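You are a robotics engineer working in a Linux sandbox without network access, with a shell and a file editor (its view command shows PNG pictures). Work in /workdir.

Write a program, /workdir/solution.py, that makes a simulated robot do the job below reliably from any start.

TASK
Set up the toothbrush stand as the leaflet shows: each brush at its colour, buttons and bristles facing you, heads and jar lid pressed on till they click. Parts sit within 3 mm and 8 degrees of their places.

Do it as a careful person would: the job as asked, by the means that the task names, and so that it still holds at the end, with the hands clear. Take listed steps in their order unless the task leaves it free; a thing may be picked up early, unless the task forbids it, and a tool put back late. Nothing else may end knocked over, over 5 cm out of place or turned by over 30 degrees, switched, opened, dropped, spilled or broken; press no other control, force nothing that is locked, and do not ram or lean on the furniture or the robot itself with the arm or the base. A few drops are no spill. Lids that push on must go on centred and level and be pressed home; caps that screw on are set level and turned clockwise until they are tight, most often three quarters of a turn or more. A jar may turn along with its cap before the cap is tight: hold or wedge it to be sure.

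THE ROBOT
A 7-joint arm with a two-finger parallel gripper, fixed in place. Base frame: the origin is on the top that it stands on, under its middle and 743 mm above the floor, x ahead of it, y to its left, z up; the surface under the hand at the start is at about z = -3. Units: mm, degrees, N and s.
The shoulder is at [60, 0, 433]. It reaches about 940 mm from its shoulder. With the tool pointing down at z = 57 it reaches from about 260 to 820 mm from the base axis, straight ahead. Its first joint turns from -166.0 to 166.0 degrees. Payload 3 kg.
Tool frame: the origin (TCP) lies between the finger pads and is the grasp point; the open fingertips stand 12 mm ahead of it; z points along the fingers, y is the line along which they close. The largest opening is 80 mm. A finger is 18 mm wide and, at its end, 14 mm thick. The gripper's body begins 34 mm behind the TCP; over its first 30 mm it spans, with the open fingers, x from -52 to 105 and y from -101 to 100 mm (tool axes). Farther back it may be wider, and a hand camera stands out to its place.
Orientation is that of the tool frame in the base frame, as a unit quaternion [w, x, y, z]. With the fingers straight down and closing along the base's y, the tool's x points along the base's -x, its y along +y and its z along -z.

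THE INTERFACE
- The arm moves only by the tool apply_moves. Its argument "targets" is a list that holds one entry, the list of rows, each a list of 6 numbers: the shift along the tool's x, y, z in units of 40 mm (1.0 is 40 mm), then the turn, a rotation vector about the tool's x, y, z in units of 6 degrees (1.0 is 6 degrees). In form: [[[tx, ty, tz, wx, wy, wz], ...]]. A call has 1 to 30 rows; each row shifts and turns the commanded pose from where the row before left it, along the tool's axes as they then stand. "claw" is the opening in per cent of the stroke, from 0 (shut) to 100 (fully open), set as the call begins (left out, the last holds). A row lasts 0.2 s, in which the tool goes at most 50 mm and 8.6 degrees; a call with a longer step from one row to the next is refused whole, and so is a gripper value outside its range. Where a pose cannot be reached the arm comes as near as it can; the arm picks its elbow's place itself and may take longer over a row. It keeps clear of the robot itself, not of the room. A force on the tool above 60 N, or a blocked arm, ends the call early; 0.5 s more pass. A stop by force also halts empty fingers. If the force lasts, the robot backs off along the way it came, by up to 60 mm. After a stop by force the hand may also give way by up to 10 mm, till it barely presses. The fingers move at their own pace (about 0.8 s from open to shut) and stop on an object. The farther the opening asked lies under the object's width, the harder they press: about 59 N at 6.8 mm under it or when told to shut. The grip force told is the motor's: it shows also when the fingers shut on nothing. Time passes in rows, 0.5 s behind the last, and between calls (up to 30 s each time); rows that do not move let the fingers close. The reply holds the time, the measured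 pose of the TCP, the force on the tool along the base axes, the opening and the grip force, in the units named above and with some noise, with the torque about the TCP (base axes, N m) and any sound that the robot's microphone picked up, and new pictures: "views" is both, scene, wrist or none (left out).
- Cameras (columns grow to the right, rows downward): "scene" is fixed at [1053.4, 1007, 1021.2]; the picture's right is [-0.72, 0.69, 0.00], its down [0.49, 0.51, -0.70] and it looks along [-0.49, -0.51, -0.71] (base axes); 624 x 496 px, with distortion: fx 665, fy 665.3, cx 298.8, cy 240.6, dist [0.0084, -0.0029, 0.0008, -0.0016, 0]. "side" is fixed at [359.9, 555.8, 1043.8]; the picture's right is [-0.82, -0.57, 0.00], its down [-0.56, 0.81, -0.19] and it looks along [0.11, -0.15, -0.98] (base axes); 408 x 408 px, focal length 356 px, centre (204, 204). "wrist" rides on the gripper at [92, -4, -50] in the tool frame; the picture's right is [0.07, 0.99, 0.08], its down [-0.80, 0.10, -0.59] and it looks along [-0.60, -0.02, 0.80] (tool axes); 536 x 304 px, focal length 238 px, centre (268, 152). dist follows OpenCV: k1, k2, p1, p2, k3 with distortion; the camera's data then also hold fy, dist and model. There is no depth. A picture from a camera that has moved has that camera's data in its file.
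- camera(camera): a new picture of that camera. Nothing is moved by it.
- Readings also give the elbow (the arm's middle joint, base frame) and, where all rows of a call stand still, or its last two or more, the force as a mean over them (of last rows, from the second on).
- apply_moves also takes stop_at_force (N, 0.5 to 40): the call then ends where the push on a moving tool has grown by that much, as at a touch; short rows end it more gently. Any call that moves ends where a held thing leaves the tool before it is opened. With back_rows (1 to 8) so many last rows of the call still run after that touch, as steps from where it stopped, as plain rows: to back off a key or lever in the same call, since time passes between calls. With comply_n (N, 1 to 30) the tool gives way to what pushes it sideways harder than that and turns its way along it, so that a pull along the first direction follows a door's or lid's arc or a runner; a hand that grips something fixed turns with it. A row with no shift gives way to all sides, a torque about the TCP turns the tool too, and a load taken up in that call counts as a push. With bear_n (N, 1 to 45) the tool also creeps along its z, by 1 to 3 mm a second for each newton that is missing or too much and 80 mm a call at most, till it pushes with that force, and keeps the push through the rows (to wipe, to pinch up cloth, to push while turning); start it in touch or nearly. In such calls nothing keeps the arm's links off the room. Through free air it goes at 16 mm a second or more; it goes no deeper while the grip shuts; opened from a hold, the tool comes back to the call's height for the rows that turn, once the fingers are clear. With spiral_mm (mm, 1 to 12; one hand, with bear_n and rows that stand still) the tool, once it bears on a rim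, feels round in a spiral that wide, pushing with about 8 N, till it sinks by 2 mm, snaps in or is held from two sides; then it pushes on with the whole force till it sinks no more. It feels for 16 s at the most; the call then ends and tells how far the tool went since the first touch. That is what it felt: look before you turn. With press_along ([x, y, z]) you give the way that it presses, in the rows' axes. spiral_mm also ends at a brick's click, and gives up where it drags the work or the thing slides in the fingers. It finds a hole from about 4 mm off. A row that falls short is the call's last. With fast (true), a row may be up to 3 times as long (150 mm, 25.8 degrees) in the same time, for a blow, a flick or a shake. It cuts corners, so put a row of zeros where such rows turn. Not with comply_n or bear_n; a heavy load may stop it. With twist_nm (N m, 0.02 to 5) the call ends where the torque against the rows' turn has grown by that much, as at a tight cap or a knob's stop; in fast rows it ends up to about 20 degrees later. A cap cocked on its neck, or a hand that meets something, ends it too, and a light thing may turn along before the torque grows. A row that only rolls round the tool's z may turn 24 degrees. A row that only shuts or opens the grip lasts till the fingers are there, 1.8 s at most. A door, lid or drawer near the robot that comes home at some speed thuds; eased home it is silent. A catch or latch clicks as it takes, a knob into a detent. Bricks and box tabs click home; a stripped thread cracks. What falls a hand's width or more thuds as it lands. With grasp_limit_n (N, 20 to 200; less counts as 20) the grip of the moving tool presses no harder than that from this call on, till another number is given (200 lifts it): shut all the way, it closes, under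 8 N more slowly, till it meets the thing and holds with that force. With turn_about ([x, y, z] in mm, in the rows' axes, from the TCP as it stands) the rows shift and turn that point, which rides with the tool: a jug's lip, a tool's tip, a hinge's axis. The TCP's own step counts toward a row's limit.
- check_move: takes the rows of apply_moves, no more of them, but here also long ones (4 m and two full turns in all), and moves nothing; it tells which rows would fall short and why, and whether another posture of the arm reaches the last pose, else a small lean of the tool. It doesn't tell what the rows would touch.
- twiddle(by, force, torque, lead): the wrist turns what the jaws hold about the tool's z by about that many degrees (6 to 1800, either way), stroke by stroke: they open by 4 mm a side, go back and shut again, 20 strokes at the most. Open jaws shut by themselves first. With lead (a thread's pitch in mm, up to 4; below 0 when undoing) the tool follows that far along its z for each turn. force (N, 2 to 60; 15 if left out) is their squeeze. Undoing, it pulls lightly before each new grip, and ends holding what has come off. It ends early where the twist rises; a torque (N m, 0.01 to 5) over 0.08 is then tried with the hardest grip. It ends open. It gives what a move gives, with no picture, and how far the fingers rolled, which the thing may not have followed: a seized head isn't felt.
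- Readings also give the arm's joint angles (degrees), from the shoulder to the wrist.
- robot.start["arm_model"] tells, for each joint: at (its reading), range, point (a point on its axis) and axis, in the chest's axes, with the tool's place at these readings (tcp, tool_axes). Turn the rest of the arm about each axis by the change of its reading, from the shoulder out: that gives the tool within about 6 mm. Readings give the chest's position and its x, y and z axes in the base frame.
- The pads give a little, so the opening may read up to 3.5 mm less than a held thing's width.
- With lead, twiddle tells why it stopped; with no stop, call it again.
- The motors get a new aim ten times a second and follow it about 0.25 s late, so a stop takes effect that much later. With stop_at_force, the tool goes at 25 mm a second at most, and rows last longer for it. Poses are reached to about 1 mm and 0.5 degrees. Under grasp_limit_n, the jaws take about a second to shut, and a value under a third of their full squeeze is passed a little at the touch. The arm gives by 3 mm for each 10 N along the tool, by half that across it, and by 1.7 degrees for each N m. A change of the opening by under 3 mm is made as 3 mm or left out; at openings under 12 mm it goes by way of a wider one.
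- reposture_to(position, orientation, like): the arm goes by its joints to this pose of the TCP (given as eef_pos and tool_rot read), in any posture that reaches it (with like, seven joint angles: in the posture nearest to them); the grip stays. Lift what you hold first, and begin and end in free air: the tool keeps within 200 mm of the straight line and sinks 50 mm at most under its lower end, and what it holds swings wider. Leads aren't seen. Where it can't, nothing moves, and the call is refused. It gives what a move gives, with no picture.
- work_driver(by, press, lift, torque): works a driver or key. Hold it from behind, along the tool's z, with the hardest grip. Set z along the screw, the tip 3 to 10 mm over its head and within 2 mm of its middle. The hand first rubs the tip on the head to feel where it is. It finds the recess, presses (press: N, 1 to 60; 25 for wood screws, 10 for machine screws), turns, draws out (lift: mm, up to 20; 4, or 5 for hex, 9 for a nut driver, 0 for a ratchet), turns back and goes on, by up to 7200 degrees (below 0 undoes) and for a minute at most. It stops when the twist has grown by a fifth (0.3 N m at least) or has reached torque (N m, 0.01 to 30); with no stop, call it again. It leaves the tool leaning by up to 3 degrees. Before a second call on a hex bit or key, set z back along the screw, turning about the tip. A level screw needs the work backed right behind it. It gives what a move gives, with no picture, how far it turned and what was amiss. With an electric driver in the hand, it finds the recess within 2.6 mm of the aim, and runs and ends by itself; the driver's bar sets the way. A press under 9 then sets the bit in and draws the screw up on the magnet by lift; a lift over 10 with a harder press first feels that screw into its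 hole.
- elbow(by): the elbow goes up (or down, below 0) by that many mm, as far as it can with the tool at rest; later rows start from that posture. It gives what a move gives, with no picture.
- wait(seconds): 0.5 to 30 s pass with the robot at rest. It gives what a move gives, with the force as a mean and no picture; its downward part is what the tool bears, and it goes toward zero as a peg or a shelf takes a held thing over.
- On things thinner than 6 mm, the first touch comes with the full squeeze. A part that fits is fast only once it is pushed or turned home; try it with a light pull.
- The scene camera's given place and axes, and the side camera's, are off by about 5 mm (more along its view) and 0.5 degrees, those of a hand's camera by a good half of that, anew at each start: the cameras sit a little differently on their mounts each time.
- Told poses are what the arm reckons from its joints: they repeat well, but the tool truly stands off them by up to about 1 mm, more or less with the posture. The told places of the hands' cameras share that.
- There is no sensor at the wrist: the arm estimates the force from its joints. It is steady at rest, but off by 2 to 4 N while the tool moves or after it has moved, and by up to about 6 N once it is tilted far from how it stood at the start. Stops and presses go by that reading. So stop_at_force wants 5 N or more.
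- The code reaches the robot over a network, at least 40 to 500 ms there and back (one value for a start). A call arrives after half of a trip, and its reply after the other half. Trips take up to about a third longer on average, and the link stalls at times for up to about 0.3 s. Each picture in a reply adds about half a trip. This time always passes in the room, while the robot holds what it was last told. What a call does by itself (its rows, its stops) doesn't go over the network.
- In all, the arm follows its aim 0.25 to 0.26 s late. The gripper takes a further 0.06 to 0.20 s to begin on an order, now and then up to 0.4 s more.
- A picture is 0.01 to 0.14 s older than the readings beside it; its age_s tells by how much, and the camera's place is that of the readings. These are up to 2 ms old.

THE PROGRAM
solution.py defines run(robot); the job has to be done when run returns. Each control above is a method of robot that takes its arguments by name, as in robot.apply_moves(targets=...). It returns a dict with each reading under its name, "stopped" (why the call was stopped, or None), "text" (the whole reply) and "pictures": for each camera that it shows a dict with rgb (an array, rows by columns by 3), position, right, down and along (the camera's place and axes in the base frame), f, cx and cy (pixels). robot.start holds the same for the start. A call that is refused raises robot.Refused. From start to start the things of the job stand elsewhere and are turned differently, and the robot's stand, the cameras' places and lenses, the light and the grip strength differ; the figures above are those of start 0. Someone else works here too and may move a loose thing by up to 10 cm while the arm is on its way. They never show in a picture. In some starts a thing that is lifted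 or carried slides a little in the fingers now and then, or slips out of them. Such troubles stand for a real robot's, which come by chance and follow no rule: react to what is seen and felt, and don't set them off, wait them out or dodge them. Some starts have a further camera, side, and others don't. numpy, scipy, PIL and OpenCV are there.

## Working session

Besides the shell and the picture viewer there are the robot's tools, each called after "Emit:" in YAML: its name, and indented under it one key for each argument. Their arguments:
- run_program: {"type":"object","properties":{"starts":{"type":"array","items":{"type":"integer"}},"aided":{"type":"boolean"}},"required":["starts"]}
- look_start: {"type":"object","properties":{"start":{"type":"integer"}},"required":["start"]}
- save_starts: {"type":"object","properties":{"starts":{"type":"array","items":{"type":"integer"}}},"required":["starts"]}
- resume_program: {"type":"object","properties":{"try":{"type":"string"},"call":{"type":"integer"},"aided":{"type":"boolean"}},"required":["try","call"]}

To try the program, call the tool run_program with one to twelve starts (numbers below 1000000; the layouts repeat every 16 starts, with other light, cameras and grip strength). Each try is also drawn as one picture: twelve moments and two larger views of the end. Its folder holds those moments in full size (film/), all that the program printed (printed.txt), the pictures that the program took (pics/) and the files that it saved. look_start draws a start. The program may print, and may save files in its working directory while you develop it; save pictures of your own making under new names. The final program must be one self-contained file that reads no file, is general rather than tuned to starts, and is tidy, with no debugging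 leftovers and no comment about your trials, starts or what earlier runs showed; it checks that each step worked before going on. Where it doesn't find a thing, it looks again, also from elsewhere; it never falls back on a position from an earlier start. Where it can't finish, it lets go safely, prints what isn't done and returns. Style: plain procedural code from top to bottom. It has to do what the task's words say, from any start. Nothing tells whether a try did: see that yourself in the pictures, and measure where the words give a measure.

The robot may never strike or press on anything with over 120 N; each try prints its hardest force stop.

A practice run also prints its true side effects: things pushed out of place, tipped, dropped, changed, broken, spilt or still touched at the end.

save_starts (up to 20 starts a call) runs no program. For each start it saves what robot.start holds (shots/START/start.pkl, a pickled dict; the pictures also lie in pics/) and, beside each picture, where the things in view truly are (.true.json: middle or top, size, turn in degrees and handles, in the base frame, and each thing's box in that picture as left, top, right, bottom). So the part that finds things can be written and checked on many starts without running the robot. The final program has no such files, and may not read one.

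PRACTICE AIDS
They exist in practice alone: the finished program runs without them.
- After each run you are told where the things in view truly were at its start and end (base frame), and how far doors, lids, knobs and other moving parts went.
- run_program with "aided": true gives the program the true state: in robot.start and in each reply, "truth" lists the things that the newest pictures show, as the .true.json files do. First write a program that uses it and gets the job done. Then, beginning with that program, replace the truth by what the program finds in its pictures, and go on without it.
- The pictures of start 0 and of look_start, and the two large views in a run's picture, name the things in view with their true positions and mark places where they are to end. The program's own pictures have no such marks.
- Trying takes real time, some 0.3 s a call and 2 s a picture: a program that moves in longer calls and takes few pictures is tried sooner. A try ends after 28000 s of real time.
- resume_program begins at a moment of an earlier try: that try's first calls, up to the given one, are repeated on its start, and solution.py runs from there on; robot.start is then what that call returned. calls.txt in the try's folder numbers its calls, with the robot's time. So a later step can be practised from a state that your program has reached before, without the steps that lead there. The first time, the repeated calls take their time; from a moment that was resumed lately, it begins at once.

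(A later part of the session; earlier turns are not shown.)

```bash
cd /workdir && ls . src dev runs && cat src/10_shapes.py
```

```text
.:
dev
pics
runs
shots
solution.py
src
start0
tr.py
v

dev:
ba.py
base0.py
common.py
ex1.py
ex2.py
ex3.py
ex4.py
geo.py
meas.py
meas2.py
rect.py
rect2.py
surv_17.pkl
surv_19.pkl
surv_2.pkl
surv_20.pkl
surv_21.pkl
surv_22.pkl
surv_23.pkl
surv_28.pkl
surv_29.pkl
surv_8.pkl
t_cal.py
t_col.py
t_find.py
t_fing.py
t_stand.py
views0.pkl

runs:
002_start1
003_start0
004_start0
005_start2
005_start8
006_start17
006_start19
006_start20
006_start21
006_start22
006_start23
006_start28
006_start29

src:
10_shapes.py
20_arm.py
30_vision.py
35_find.py
40_survey.py
"""Sets up the family toothbrush stand in the leaflet's order.

The hand camera surveys the table and is calibrated from those pictures. Every part is found
by its colour, measured by fitting its outline, gripped in a way that clears its neighbours,
measured again in the fingers, set down by feel and checked in a last picture.
Units are mm, degrees and N. A pose is a 4 x 4 matrix.
"""
from itertools import combinations, product

import cv2
import numpy as np
from scipy.ndimage import maximum_filter
from scipy.optimize import least_squares
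from scipy.spatial import KDTree
from scipy.spatial.transform import Rotation

STRAIGHTEST_ELBOW = 42.0    # the arm is not stretched beyond this angle of its middle joint
ARM_RADIUS = 85.0           # round the forearm and the wrist
FOUND, SURE = 0.45, 0.68     # the trust from which a part counts as found, and from which the search ends
TRAVEL_ROOM = 25.0          # kept free round the hand and its load on the way


class Trouble(Exception):
    """A step did not work."""


# ---------------------------------------------------------------- poses

def frame(position=(0, 0, 0), yaw=0.0, pitch=0.0, roll=0.0):
    pose = np.eye(4)
    pose[:3, :3] = Rotation.from_euler("ZYX", [yaw, pitch, roll], degrees=True).as_matrix()
    pose[:3, 3] = position
    return pose


def tool_frame(position, side, lean=0.0):
    """Fingers down, the camera towards the bearing `side`; a positive lean raises the camera."""
    return frame(position, side, -lean, 180)


def carry(pose, points):
    return np.asarray(points, float) @ pose[:3, :3].T + pose[:3, 3]


def inverse(pose):
    return np.linalg.inv(pose)


def shifted(pose, by):
    moved = pose.copy()
    moved[:3, 3] += by
    return moved


def raised(pose, by):
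    return shifted(pose, (0, 0, by))


def turn_of(pose):
    return Rotation.from_matrix(pose[:3, :3]).as_rotvec(degrees=True)


def small_move(step):
    """The pose of a shift and a rotation vector."""
    pose = np.eye(4)
    pose[:3, :3] = Rotation.from_rotvec(step[3:6], degrees=True).as_matrix()
    pose[:3, 3] = step[:3]
    return pose


def unit(vectors):
    return vectors / (np.linalg.norm(vectors, axis=-1, keepdims=True) + 1e-12)


def wrap(angle):
    return (angle + 180) % 360 - 180


def bearing(vector):
    return np.degrees(np.arctan2(vector[..., 1], vector[..., 0]))


def yaw_of(pose):
    return bearing(pose[:3, 0])


def tilt_of(pose):
    return np.degrees(np.arccos(np.clip(pose[2, 2], -1, 1)))


# ---------------------------------------------------------------- shapes

def solid(levels, x=0.0, y=0.0, hole=False, rims=(0, -1), paint="own"):
    """A stack of rounded rectangles, each (z, corner radius[, half core x, half core y]).

    `rims` are the levels that show as edges. A hole is cut from the solids listed before it.
    """
    levels = np.array([list(level) + [0] * (4 - len(level)) for level in levels], float)
    return {"levels": levels, "at": np.array([x, y], float), "hole": hole, "rims": rims, "paint": paint}


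def block(z0, z1, half_x, half_y, corner=0.2, **more):
    section = (corner, half_x - corner, half_y - corner)
    return solid([(z0, *section), (z1, *section)], **more)


def rod(z0, z1, radius, **more):
    return solid([(z0, radius), (z1, radius)], **more)


# The parts at their nominal size, each standing on its origin with its front towards -y.
BRUSH_COLOURS = ("red", "yellow", "green", "blue")
PLATE_TOP, RING_TOP, PIN_TOP, PIN_X, PIN_Y, RING_Y = 16.4, 26.5, 37.5, 112.0, 35.7, -31.9
RINGS = {"cup": (-92.0, 25.9), "tube": (-24.0, 15.6), "timer": (30.5, 13.6), "jar": (91.8, 22.3)}
RAIL_TOP, HOLES_X, HOLE_Y, TAG_Y = 15.2, (-87.0, -29.0, 29.0, 87.0), 2.9, -17.8
HANDLE_TOP, SHAFT_TOP, JAR_TOP, LID_PLUG, BOARD_TOP = 120.3, 137.6, 40.2, 6.0, 9.6
SHAPES = {
    "stand": [block(0, PLATE_TOP, 134.6, 69.9, 15.7)]
    + [ring for x, radius in RINGS.values() for ring in (
        rod(PLATE_TOP, RING_TOP, radius + 2.4, x=x, y=RING_Y),
        rod(PLATE_TOP, RING_TOP, radius, x=x, y=RING_Y, hole=True))]
    + [rod(PLATE_TOP, PIN_TOP, 3.8, x=x, y=PIN_Y, paint=None) for x in (-PIN_X, PIN_X)],
    "rail": [block(0, RAIL_TOP, 122.5, 24.1, 8.1)]
    + [rod(0, RAIL_TOP, 4.2, x=x, hole=True, rims=(-1,), paint=None) for x in (-PIN_X, PIN_X)]
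    + [rod(0, RAIL_TOP, 13.7, x=x, y=HOLE_Y, hole=True, rims=(-1,), paint=None) for x in HOLES_X]
    + [block(RAIL_TOP - 1, RAIL_TOP + 0.2, 13.4, 4.3, x=x, y=TAG_Y, rims=(-1,), paint="tag") for x in HOLES_X],
    "handle": [solid([(0, 12.5), (40, 12.6), (80, 12.7), (95, 12.4), (110, 11.4), (HANDLE_TOP, 8.7)]),
               rod(HANDLE_TOP, SHAFT_TOP, 2.15, rims=(-1,), paint=None)],
    "head": [solid([(0, 6.0), (12, 6.0), (25, 5.2), (40, 3.0), (52, 2.6)], rims=(0,)),
             block(51, 73, 5.5, 2.2, 1.5, y=0.5, rims=(-1,)),
             block(53, 71, 4.7, 4.3, 1.0, y=-6.0, paint="white")],
    "cup": [solid([(0, 24.3), (72.3, 27.9)]),
            solid([(4, 21.4), (72.3, 24.9)], hole=True, rims=(-1,))],
    "tube": [rod(0, 18.6, 14.5, paint=None),
             solid([(18.6, 14.0, 0), (60, 8.6, 9.0), (101.3, 1.3, 19.3)], rims=(-1,)),
             block(101.3, 107.8, 21.4, 1.1, rims=(-1,), paint="white")],
    "timer": [rod(0, 10, 12.4), rod(10, 58.8, 11.4, rims=(), paint=None), rod(58.8, 68.3, 12.4)],
    "jar": [rod(0, JAR_TOP, 21.2), rod(4, JAR_TOP, 17.8, hole=True, rims=(-1,), paint=None)],
    "lid": [rod(0, LID_PLUG, 17.5, rims=(0,), paint=None), rod(LID_PLUG, 14.2, 21.1)],
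}
LEAFLET_WIDTH, LEAFLET_HEIGHT = 420.0, 270.0
FINGERTIP_EDGES = (((9, 44.3, 9.9), (0, 0, 1)), ((9, 48.9, 4.5), (0, 1, 0)))    # tool frame: point, outward
ROBOT_MOUNT = [block(0, 102, 192, 203, x=-40), rod(100, 900, 48, x=-150, y=150), rod(100, 480, 95, x=50)]


def resized(shape, factor):
    return [dict(s, levels=s["levels"] * factor, at=s["at"] * factor) for s in shape]


def finger_shapes(gap):
    """The fingers in the tool frame."""
    return [piece for side in (-1, 1) for piece in (
        block(-10, 12, 9, 7, y=side * (gap / 2 + 7)),
        block(-22, -10, 10, 9, y=side * (gap / 2 + 11)),
        block(-36, -22, 11, 12, y=side * (gap / 2 + 15)))]


def hand_shape(camera):
    """The gripper's body, the box on its back, the wrist, and the camera on its strut."""
    x, y, z = camera
    return [solid([(-165, 20, 14, 82), (-100, 20, 12, 83), (-34, 8, 13, 93)]),
            block(-98, -42, 16, 22, x=-36), rod(-300, -125, 50),
            block(z - 32, z + 14, 22, 20, 4, x=x + 5, y=y / 2), block(-115, z - 8, 35, 9, x=55)]


def section_at(piece, z):
    levels = piece["levels"]
    return [np.interp(z, levels[:, 0], levels[:, k]) for k in (1, 2, 3)]


def distance_to(shape, points):
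    """Signed distance of points, given in the shape's own frame."""
    z = points[..., 2]
    nearest = np.full(z.shape, 1e3)
    for piece in shape:
        radius, half_x, half_y = section_at(piece, z)
        a = np.abs(points[..., 0] - piece["at"][0]) - half_x
        b = np.abs(points[..., 1] - piece["at"][1]) - half_y
        beside = np.hypot(np.maximum(a, 0), np.maximum(b, 0)) + np.minimum(np.maximum(a, b), 0) - radius
        below = piece["levels"][0, 0] - z
        if piece["hole"]:
            nearest = np.maximum(nearest, -np.maximum(beside, below))
        else:
            beyond = np.maximum(below, z - piece["levels"][-1, 0])
            outside = np.hypot(np.maximum(beside, 0), np.maximum(beyond, 0))
            nearest = np.minimum(nearest, outside + np.minimum(np.maximum(beside, beyond), 0))
    return nearest


def loop_of(piece, z, spacing):
    """Points round one section of a solid, and their outward directions."""
    radius, half_x, half_y = section_at(piece, z)
    count = 4 * int(np.ceil(radius * np.pi / 2 / spacing))
    angle = (np.arange(count) + 0.5) * 2 * np.pi / count
    outward = [np.column_stack([np.cos(angle), np.sin(angle)])]
    core = [np.sign(outward[0]) * (half_x, half_y)]
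    for normal in np.array([(0, 1), (0, -1), (1, 0), (-1, 0)]):
        count = int(round(2 * (half_x if normal[1] else half_y) / spacing))
        along = (2 * np.arange(count) + 1.0) / max(count, 1) - 1
        core.append((normal + np.outer(along, normal[::-1])) * (half_x, half_y))
        outward.append(np.tile(normal, (count, 1)))
    outward = np.vstack(outward)
    points = np.vstack(core) + radius * outward + piece["at"]
    return np.insert(points, 2, z, axis=1), np.insert(outward, 2, 0, axis=1)


def surface_of(shape, spacing):
    """Points all over a shape, with their normals and paints."""
    points, normals, paints = [], [], []
    for piece in shape:
        z0, z1 = piece["levels"][[0, -1], 0]
        for z in np.linspace(z0, z1, int((z1 - z0) / spacing) + 2):
            loop, outward = loop_of(piece, z, spacing)
            points.append(loop)
            normals.append(-outward if piece["hole"] else outward)
        for z, up in () if piece["hole"] else ((z0, -1), (z1, 1)):
            radius, *core = section_at(piece, z)
            x, y = (np.linspace(-radius - half, radius + half, int(2 * (radius + half) / spacing) + 3)[1:-1]
                    for half in core)
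            face = np.stack(np.meshgrid(x + piece["at"][0], y + piece["at"][1], z), -1).reshape(-1, 3)
            points.append(face[distance_to([piece], face) < 0.01])
            normals.append(np.tile((0, 0, up), (len(points[-1]), 1)))
        paints += [piece["paint"]] * (sum(map(len, points)) - len(paints))
    points, normals = np.vstack(points), np.vstack(normals)
    bare = (np.abs(distance_to(shape, points - 0.02 * normals)) < 0.1) \
        & (distance_to(shape, points + 0.1 * normals) > 0) & (distance_to(shape, points - 0.5 * normals) < 0.3)
    return points[bare], normals[bare], np.array(paints, object)[bare]


def outline_of(shape, eye, spacing):
    """Points on a shape's rims and on its contour as seen from `eye`, with the edges' directions."""
    points, directions = [], []
    for piece in shape:
        for rim in piece["rims"]:
            loop, outward = loop_of(piece, piece["levels"][rim, 0], spacing)
            points.append(loop)
            directions.append(np.cross((0, 0, 1), outward))
        z0, z1 = piece["levels"][[0, -1], 0]
        z = np.arange(z0 + spacing / 2, z1 - spacing / 4, spacing)
        radius, half_x, half_y = section_at(piece, z)
        grows = (np.array(section_at(piece, z + 0.1)) - (radius, half_x, half_y)) / 0.1
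        for side in (1, -1):
            corner = np.zeros((len(z), 2))
            for _ in range(2):
                to_eye = eye[:2] - piece["at"] - corner
                cosine = (radius + grows[0] * (eye[2] - z)) / np.linalg.norm(to_eye, axis=1)
                angle = np.radians(bearing(to_eye)) + side * np.arccos(np.clip(cosine, -1, 1))
                outward = np.column_stack([np.cos(angle), np.sin(angle)])
                corner = np.sign(outward) * np.column_stack([half_x, half_y])
            real = np.abs(cosine) < 1
            points.append(np.column_stack([piece["at"] + corner + radius[:, None] * outward, z])[real])
            slope = np.sign(outward) * grows[1:].T + grows[0][:, None] * outward
            directions.append(np.insert(slope, 2, 1, axis=1)[real])
    return np.vstack(points), np.vstack(directions)


def new_thing(name, shape, pose=None, kind=None, colour=None, spacing=3.5):
    """Anything in the room. Its pose is None while it is not known."""
    cloud = surface_of(shape, spacing)[0]
    low, high = cloud.min(axis=0), cloud.max(axis=0)
    return {"name": name, "kind": kind, "colour": colour, "shape": shape, "pose": pose, "cloud": cloud,
            "low": low, "high": high, "middle": np.array([0, 0, high[2] / 2]) if kind else (low + high) / 2}
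```

```bash
cd /workdir && cat src/20_arm.py
```

```text
# ---------------------------------------------------------------- reach and clearance

def arm_chain(job, angles):
    """For rows of joint angles: the tool's poses, and each joint's point and axis."""
    model = job["robot"].start["arm_model"]
    turn = np.tile(np.eye(3), (len(angles), 1, 1))
    shift = np.tile(np.array(job["robot"].start["chest position"], float), (len(angles), 1))
    points, axes = [], []
    for joint, (point, axis) in enumerate(zip(np.array(model["point"]), unit(np.array(model["axis"])))):
        points.append(turn @ point + shift)
        axes.append(turn @ axis)
        change = np.outer(angles[:, joint] - model["at"][joint], axis)
        turn = turn @ Rotation.from_rotvec(change, degrees=True).as_matrix()
        shift = points[-1] - turn @ point
    tools = np.tile(np.eye(4), (len(angles), 1, 1))
    tools[:, :3, :3] = turn @ job["first_tool"][:3, :3]
    tools[:, :3, 3] = turn @ np.array(model["tcp"]) + shift
    return tools, np.stack(points, 1), np.stack(axes, 1)


def swing_and_side(tool):
    """A tool's orientation as its swing away from straight down, and the camera's bearing before it."""
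    axis = np.cross((0, 0, -1), tool[:3, 2])
    swing = unit(axis) * np.arctan2(np.linalg.norm(axis), -tool[2, 2])
    return swing, bearing(Rotation.from_rotvec(-swing).apply(tool[:3, 0]))


def postures(job, tools):
    """Elbow-up joint angles for tool poses, and the degrees left to the nearest joint's end (-99: out of reach)."""
    tools = np.array(tools)
    low, high = np.array(job["robot"].start["arm_model"]["range"]).T
    angles = np.tile([0.0, 20, 0, 120, 0, 40, 0], (len(tools), 1))
    angles[:, 0] = bearing(tools[:, :3, 3] - 210 * tools[:, :3, 2] - job["shoulder"])
    middle = (low[6] + high[6]) / 2
    angles[:, 6] = middle + wrap(angles[:, 0] + 180 - [swing_and_side(t)[1] for t in tools] - middle)
    for step in range(24):
        now, points, axes = arm_chain(job, angles)
        turn = Rotation.from_matrix(tools[:, :3, :3] @ now[:, :3, :3].transpose(0, 2, 1)).as_rotvec()
        miss = np.hstack([(tools[:, :3, 3] - now[:, :3, 3]) / 300, turn])
        effect = np.concatenate([np.cross(axes, now[:, None, :3, 3] - points) / 300, axes], 2)
        relax = -np.radians(angles) * (0, 0, 0.5, 0, 0.25, 0, 0) * (step < 18)
        wanted = miss - np.einsum("nj,njk->nk", relax, effect)
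        gram = effect.transpose(0, 2, 1) @ effect + 0.002 * np.eye(6)
        change = np.degrees(relax + (effect @ np.linalg.solve(gram, wanted[..., None]))[..., 0])
        angles += change / np.maximum(1, np.abs(change).max(axis=1, keepdims=True) / 20)
        angles[:, 3] = np.maximum(angles[:, 3], STRAIGHTEST_ELBOW - 5)
    low[3] = STRAIGHTEST_ELBOW
    spare = np.minimum(angles - low, high - angles).min(axis=1)
    return angles, np.where(np.linalg.norm(miss, axis=1) < 0.004, spare, -99)


def obstacles(job, without=()):
    """Points on everything that stands in the room."""
    skipped = [thing["name"] for thing in without] + [job["held"]["name"] if job["held"] else None]
    return np.vstack([carry(thing["pose"], thing["cloud"]) for name, thing in job["things"].items()
                      if thing["pose"] is not None and name not in skipped])


def room_round(shape, pose, cloud, enough=40.0):
    """The distance between a shape and the nearest point of a cloud, told up to `enough`."""
    local = (cloud - pose[:3, 3]) @ pose[:3, :3]
    least = enough
    for piece in shape:
        if not piece["hole"]:
            levels = piece["levels"]
            near = local[(local[:, 2] < levels[-1, 0] + least) & (local[:, 2] > levels[0, 0] - least)]
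            half = (levels[:, 1:2] + levels[:, 2:]).max(axis=0) + max(least, 0)
            near = near[(np.abs(near[:, 0] - piece["at"][0]) < half[0]) & (np.abs(near[:, 1] - piece["at"][1]) < half[1])]
            least = distance_to([piece], near).min(initial=least)
    return least


def hand_room(job, tool, gap, cloud):
    """The free room round the hand and its fingers."""
    above_table = carry(tool, job["hand"]["cloud"])[:, 2].min() - job["table"]
    return min(above_table, room_round(finger_shapes(gap) + job["hand"]["shape"], tool, cloud))


def arm_room(job, angles, cloud):
    """The free room round the forearm and the wrist, for rows of joint angles."""
    points = arm_chain(job, angles)[1]
    spine = points[:, None, 3] + np.linspace(0, 1, 7)[:, None] * (points[:, None, 4] - points[:, None, 3])
    distance = KDTree(cloud).query(spine, distance_upper_bound=150)[0]
    return np.minimum(distance, spine[..., 2] - job["table"]).min(axis=1) - ARM_RADIUS


# ---------------------------------------------------------------- moving

def note(job, reply):
    """Keeps the newest readings."""
    w, x, y, z = reply["tool_rot"]
    job["tool"] = frame(reply["eef_pos"])
    job["tool"][:3, :3] = Rotation.from_quat([x, y, z, w]).as_matrix()
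    job["reply"] = reply
    job["gap"] = reply["finger_gap"]
    job["clicks"] += "click" in reply["text"]
    return reply


def send(job, rows, **options):
    return note(job, job["robot"].apply_moves(targets=[np.array(rows, float).tolist()], **options))


def stand_still(job, rows=1, **options):
    return send(job, np.zeros((rows, 6)), **options)


def follow(job, path, **options):
    """Moves the tool through poses, a row for each. Tells whether it went all the way."""
    steps = [inverse(a) @ b for a, b in zip([job["tool"]] + path, path)]
    rows = [np.r_[step[:3, 3] / 40, turn_of(step) / 6] for step in steps]
    for first in range(0, len(rows), 30):
        if send(job, rows[first:first + 30], **options)["stopped"]:
            return False
    return True


def line(start, end, step=45.0, twist=None):
    """Poses along a straight move that begins and ends gently, at most `step` apart."""
    (swing0, side0), (swing1, side1) = swing_and_side(start), swing_and_side(end)
    twist = wrap(side1 - side0) if twist is None else twist
    shift = end[:3, 3] - start[:3, 3]
    turn = abs(twist) + np.degrees(np.linalg.norm(swing1 - swing0))
    count = int(np.ceil(max(np.linalg.norm(shift) / step, turn / 8.3, 0.1)))
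    pace = np.r_[0.5, np.ones(count - 1), 0.5]
    path = []
    for share in np.cumsum(pace) / pace.sum():
        pose = tool_frame(start[:3, 3] + share * shift, side0 + share * twist)
        pose[:3, :3] = Rotation.from_rotvec(swing0 + share * (swing1 - swing0)).as_matrix() @ pose[:3, :3]
        path.append(pose)
    return path


def go_straight(job, goal, step=45.0, **options):
    return follow(job, line(job["tool"], goal, step), **options)


def route(job, goal, gap):
    """The lowest clear path to a pose: up, across and down, turning the way that the wrist allows."""
    start = job["tool"]
    outward = [bearing(t[:3, 3] - 210 * t[:3, 2] - job["shoulder"]) for t in (start, goal)]
    roughly = wrap(outward[1] - outward[0]) - (postures(job, [goal])[0][0, 6] - job["reply"]["joint angles"][6])
    twist = roughly + wrap(swing_and_side(goal)[1] - swing_and_side(start)[1] - roughly)
    cloud = obstacles(job)

    def room(tool):
        load = room_round(job["held"]["shape"], tool @ job["grip"], cloud) if job["held"] else np.inf
        return min(load, hand_room(job, tool, gap, cloud))

    needed = min(TRAVEL_ROOM, room(start) - 1, room(goal) - 1)
    for height in min(start[2, 3], goal[2, 3]) + np.arange(0, 420, 30):
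        top = [raised(t, max(0, height - t[2, 3])) for t in (start, goal)]
        across = line(*top, step=18, twist=twist)
        away = [min(np.linalg.norm(t[:3, 3] - end[:3, 3]) for end in (start, goal)) for t in across]
        if all(room(t) >= min(TRAVEL_ROOM, needed + 0.2 * d) for t, d in zip(across, away)):
            angles, spare = postures(job, across)
            if spare.min() > -8 and arm_room(job, angles, cloud).min() > -10:
                up = line(start, top[0]) if height > start[2, 3] else []
                down = line(top[1], goal) if height > goal[2, 3] else []
                return up + line(*top, twist=twist) + down
    raise Trouble("there is no clear way for the arm")


def travel(job, goal, gap=None):
    """Goes to a pose round all that is known, setting the fingers' opening on the way."""
    options = {} if gap is None else {"claw": gap / 0.8}
    for _ in range(3):
        if abs(job["reply"]["joint angles"][2]) > 25:
            note(job, job["robot"].elbow(by=100))
        if not follow(job, route(job, goal, max(job["gap"], gap or 0)), **options):
            raise Trouble("the arm was stopped on its way: " + job["reply"]["stopped"])
        miss = inverse(job["tool"]) @ goal
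        if np.linalg.norm(miss[:3, 3]) < 4 and np.linalg.norm(turn_of(miss)) < 2.5:
            return
    raise Trouble("the arm fell short of its goal")
```

```bash
cd /workdir && cat src/30_vision.py
```

```text
# ---------------------------------------------------------------- pictures

def new_view(job, picture, on_hand):
    told = np.eye(4)
    told[:3] = np.column_stack([picture[key] for key in ("right", "down", "along", "position")])
    return {"rgb": np.ascontiguousarray(picture["rgb"], np.uint8), "told": told, "on_hand": on_hand,
            "pose": told @ job["camera_error"] if on_hand else told, "tool": job["tool"], "gap": job["gap"],
            "focal": np.array([picture["f"], picture.get("fy", picture["f"])]),
            "centre": np.array([picture["cx"], picture["cy"]]) - 0.5}


def snap(job, camera="wrist"):
    """A picture with the arm at rest."""
    reply = stand_still(job, views=camera)
    return new_view(job, reply["pictures"][camera], camera == "wrist")


def project(view, points):
    local = (points - view["pose"][:3, 3]) @ view["pose"][:3, :3]
    return local[..., :2] / np.maximum(local[..., 2:], 1e-3) * view["focal"] + view["centre"]


def rays_of(view, pixels):
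    """Directions of pixels in the camera's own frame."""
    return unit(np.insert((pixels - view["centre"]) / view["focal"], 2, 1, axis=-1))


def pick_out(image, pixels, smooth=cv2.INTER_LINEAR):
    """An image's values at pixels of any array shape; zero outside it."""
    flat = np.clip(pixels, -9, 9999).reshape(-1, 2).astype(np.float32)
    padded = np.pad(flat, ((0, 1024 - len(flat) % 1024), (0, 0))).reshape(-1, 1024, 2)
    values = cv2.remap(image, padded, None, smooth)
    return values.reshape(-1, *image.shape[2:])[:len(flat)].reshape(pixels.shape[:-1] + image.shape[2:])


def open_pixels(view):
    """1 where the picture shows the room, 0 at its border and where the fingers are."""
    if "open" not in view:
        view["open"] = np.pad(np.ones(np.subtract(view["rgb"].shape[:2], 6), np.float32), 3)
        for piece in finger_shapes(view["gap"]) if view["on_hand"] else ():
            corners = np.vstack([loop_of(piece, z, 50)[0] for z in piece["levels"][:, 0]])
            hull = cv2.convexHull(project(view, carry(view["tool"], corners)).round().astype(np.int32))
            cv2.fillConvexPoly(view["open"], hull, 0)
            cv2.polylines(view["open"], [hull], True, 0, 7)
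    return view["open"]


def view_pose(job, target, side, lean, distance):
    """The tool pose from which the hand camera sees a point, clear of the fingers."""
    tool = tool_frame((0, 0, 0), side, lean)
    return shifted(tool, target - carry(tool @ job["mount"], distance * unit(np.array([0, -0.12, 1]))))


def table_grid(middle, reach, z, spacing):
    steps = np.arange(-reach, reach + 0.1, spacing)
    return np.stack(np.meshgrid(middle[0] + steps, middle[1] + steps, z), -1)[:, :, 0]


# ---------------------------------------------------------------- calibrating the hand camera

def matched_features(views):
    """Features that two pictures share: the pictures' numbers and the two directions of sight."""
    sift = cv2.SIFT_create(contrastThreshold=0.015, enable_precise_upscale=True)
    for view in views:
        if "features" not in view:
            mask = cv2.erode(open_pixels(view), np.ones((15, 15))).astype(np.uint8)
            spots, looks = sift.detectAndCompute(cv2.cvtColor(view["rgb"], cv2.COLOR_RGB2GRAY), mask)
            view["features"] = rays_of(view, np.reshape([spot.pt for spot in spots], (-1, 2))), looks
    pairs, rays = [], []
    for (i, (rays_i, looks_i)), (j, (rays_j, looks_j)) in combinations(enumerate(v["features"] for v in views), 2):
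        if min(len(rays_i), len(rays_j)) > 2:
            for best, second in cv2.BFMatcher().knnMatch(looks_i, looks_j, k=2):
                if best.distance < 0.75 * second.distance:
                    pairs.append((i, j))
                    rays.append((rays_i[best.queryIdx], rays_j[best.trainIdx]))
    return np.reshape(pairs, (-1, 2)).astype(int), np.reshape(rays, (-1, 2, 3))


def crossings(cameras, pairs, rays):
    """For pairs of sight lines: the angle by which they miss each other, where they meet, and how steeply."""
    a, b = (np.einsum("nij,nj->ni", cameras[pairs[:, k], :3, :3], rays[:, k]) for k in (0, 1))
    origin = cameras[pairs[:, 0], :3, 3]
    base = cameras[pairs[:, 1], :3, 3] - origin
    normal = np.cross(a, b)
    miss = (normal * base).sum(1) / np.sqrt((np.cross(a, base) ** 2 + np.cross(b, base) ** 2).sum(1) + 1e-9)
    along = (np.cross(base, b) * normal).sum(1) / ((normal ** 2).sum(1) + 1e-9)
    return miss, origin + along[:, None] * a, np.linalg.norm(normal, axis=1) * np.sign(along)


def fingertip_edges(views, mount):
    """Where the edges of the open fingers' black tips are in the pictures: points, pixels and normals."""
    grey = np.log(np.mean([view["rgb"] for view in views], axis=(0, 3), dtype=np.float32) + 5)
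    camera = dict(views[0], pose=mount)
    steps, found = np.arange(-9, 9.01, 0.1), []
    for side, (point, outward) in product((-1, 1), FINGERTIP_EDGES):
        point, outward = np.multiply(point, (1, side, 1)), np.multiply(outward, (1, side, 1))
        edge = project(camera, point + np.outer(np.linspace(-3, 3, 9), np.cross(outward, (1, 0, 0))))
        normal = unit(edge[-1] - edge[0])[::-1] * (1, -1)
        normal *= np.sign(normal @ (project(camera, point + outward) - edge[4]))
        profile = pick_out(grey, edge[:, None] + np.outer(steps, normal), cv2.INTER_CUBIC).mean(axis=0)
        rise = profile[10:] - profile[:-10]
        if rise.max() > 0.12:
            found.append((point, edge[4] + steps[5 + rise.argmax()] * normal, normal))
    return found


def calibrate(job, views):
    """Finds how the hand camera truly sits and corrects the views. Gives the features' places."""
    pairs, rays = matched_features(views)
    told = np.array([view["told"] for view in views])
    focal = views[0]["focal"][0]
    likely = np.tile([0.4, 0.4, 0.4, 0.06, 0.06, 0.06], (len(views) + 1, 1))
    likely[0] = 3, 3, 4, 0.4, 0.4, 0.4

    def cameras(errors):
        mount, *arm = (small_move(e) for e in errors.reshape(-1, 6) * likely[:len(errors) // 6])
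        return told @ mount @ (np.array(arm) if arm else np.eye(4))

    def mount(errors):
        return job["mount"] @ small_move(errors[:6] * likely[0])

    def misfit(errors, used, noise, tips):
        miss = crossings(cameras(errors), pairs[used], rays[used])[0] * focal / noise
        camera = dict(views[0], pose=mount(errors))
        beside = [(project(camera, point) - pixel) @ normal for point, pixel, normal in tips]
        return np.r_[np.sign(miss) * np.sqrt(np.log1p(miss ** 2)), 6 * np.arcsinh(beside), errors]

    errors, tips = np.zeros(6), []
    for limit, noise, size in ((8, 1.5, 6), (3, 0.5, 6), (1.5, 0.3, likely.size)):
        used = np.abs(crossings(cameras(errors), pairs, rays)[0]) * focal < limit
        errors = np.pad(errors, (0, size - len(errors)))
        errors = least_squares(misfit, errors, args=(used, noise, tips), max_nfev=20).x
        tips = fingertip_edges(views, mount(errors))
    job["camera_error"] = small_move(errors[:6] * likely[0])
    for view, pose in zip(views, cameras(errors)):
        view["pose"] = pose
        view.pop("open", None)
    miss, places, steepness = crossings(cameras(errors), pairs, rays)
    return places[(np.abs(miss) * focal < 0.7) & (steepness > 0.15)]


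# ---------------------------------------------------------------- measuring by outlines

def hidden(things, points, eye):
    """Which points lie behind one of the things."""
    behind = np.zeros(len(points), bool)
    for thing in things:
        to_local = inverse(thing["pose"])
        start = carry(to_local, points)
        way = carry(to_local, eye) - start
        length, way = np.linalg.norm(way, axis=1), unit(way) + 1e-9
        walls = np.stack([(thing["low"] - start) / way, (thing["high"] - start) / way])
        enter, leave = np.maximum(walls.min(0).max(1), 0.6), np.minimum(walls.max(0).min(1), length)
        through = np.flatnonzero((enter < leave) & ~behind)
        if len(through):
            depth = enter[through, None] + np.outer((leave - enter)[through], np.linspace(0, 1, 28) ** 1.5)
            samples = start[through, None] + depth[..., None] * way[through, None]
            behind[through] = distance_to(thing["shape"], samples).min(axis=1) < -0.25
    return behind


def others(job, *things):
    """The things with known places, apart from these."""
    names = [thing["name"] for thing in things]
    return [t for name, t in job["things"].items() if name not in names and t["pose"] is not None]


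def nearest_edges(view, pixels, normals, reach):
    """How far along each normal the most likely edge lies, and how clear it is (0 to 1)."""
    steps = np.arange(-reach - 1, reach + 1.01, 0.25)
    across = pixels[:, None] + normals[:, None] * steps[:, None]
    along = (normals[:, ::-1] * (0.8, -0.8))[:, None]
    image = view["rgb"].astype(np.float32)
    profile = sum(pick_out(image, across + k * along, cv2.INTER_CUBIC) for k in (-1, 0, 1)) / 3
    slope = np.linalg.norm(profile[:, 4:] - profile[:, :-4], axis=2)
    before, here, after = slope[:, :-2], slope[:, 1:-1], slope[:, 2:]
    peak = here * ((here > before) & (here >= after))
    offset = steps[3:-3] + 0.125 * (before - after) / np.minimum(before - 2 * here + after, -1e-6) * (peak > 0)
    best = np.arange(len(pixels)), (np.minimum(peak, 50) * np.exp(-1.4 * (offset / reach) ** 2)).argmax(axis=1)
    return offset[best], np.clip((peak[best] - 5) / 20, 0, 1)


def fit_outline(job, thing, pose, views, slack, axes=None, reaches=(3, 2, 1.5, 1, 1)):
    """Moves a pose till the thing's outline lies on the pictures' edges.

    `slack` is the likely error of the pose along and about `axes`, then of the size in per cent.
    Gives the pose, the share of the outline that met an edge, and the size factor.
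    """
    axes = frame(pose[:3, 3]) if axes is None else axes
    slack = np.maximum(np.pad(np.array(slack, float), (0, 7 - len(slack))), 1e-3)
    change, support = np.zeros(7), 0.0

    def moved(by):
        return axes @ small_move(by) @ inverse(axes) @ pose

    def drawn(view, points, by):
        return project(view, carry(moved(by), points * (1 + by[6] / 100)))

    for number, reach in enumerate(reaches):
        if number % 2 == 0:
            outlines = [(view, *visible_outline(job, thing, moved(change), view)) for view in views]
            outlines = [outline for outline in outlines if len(outline[1]) > 5]
            if not outlines:
                return pose, 0.0, 1.0
        effects, offsets, weights = [], [], []
        for view, points, directions in outlines:
            pixels = drawn(view, points, change)
            normals = unit(drawn(view, points + 0.1 * directions, change) - pixels)[:, ::-1] * (1, -1)
            offset, weight = nearest_edges(view, pixels, normals, reach)
            effects.append(np.column_stack([((drawn(view, points, change + nudge) - pixels) * normals).sum(1) * 100
                                            for nudge in np.eye(7) / 100]))
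            offsets.append(offset)
            weights.append(weight)
        effect, offset, weight = np.vstack(effects), np.concatenate(offsets), np.concatenate(weights)
        step = np.zeros(7)
        for _ in range(6):
            trust = weight / (1 + ((offset - effect @ step) / (0.35 * reach)) ** 2)
            step = np.linalg.solve(effect.T @ (effect * trust[:, None]) + np.diag(slack ** -2),
                                   effect.T @ (trust * offset) - change / slack ** 2)
        change += step
        support = np.mean(np.minimum(3 * weight, 1) * (np.abs(offset - effect @ step) < 0.7))
    return moved(change), support, 1 + change[6] / 100


def visible_outline(job, thing, pose, view):
    """The part of a thing's outline that a picture can show, in the thing's own frame."""
    eye = view["pose"][:3, 3]
    pixel = np.linalg.norm(carry(pose, thing["middle"]) - eye) / view["focal"][0]
    points, directions = outline_of(thing["shape"], carry(inverse(pose), eye), max(1.0, 2 * pixel))
    placed = carry(pose, points)
    shown = pick_out(open_pixels(view), project(view, placed)) > 0.99
    shown[shown] = ~hidden(others(job, thing) + [dict(thing, pose=pose)], placed[shown], eye)
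    return points[shown], directions[shown]
```

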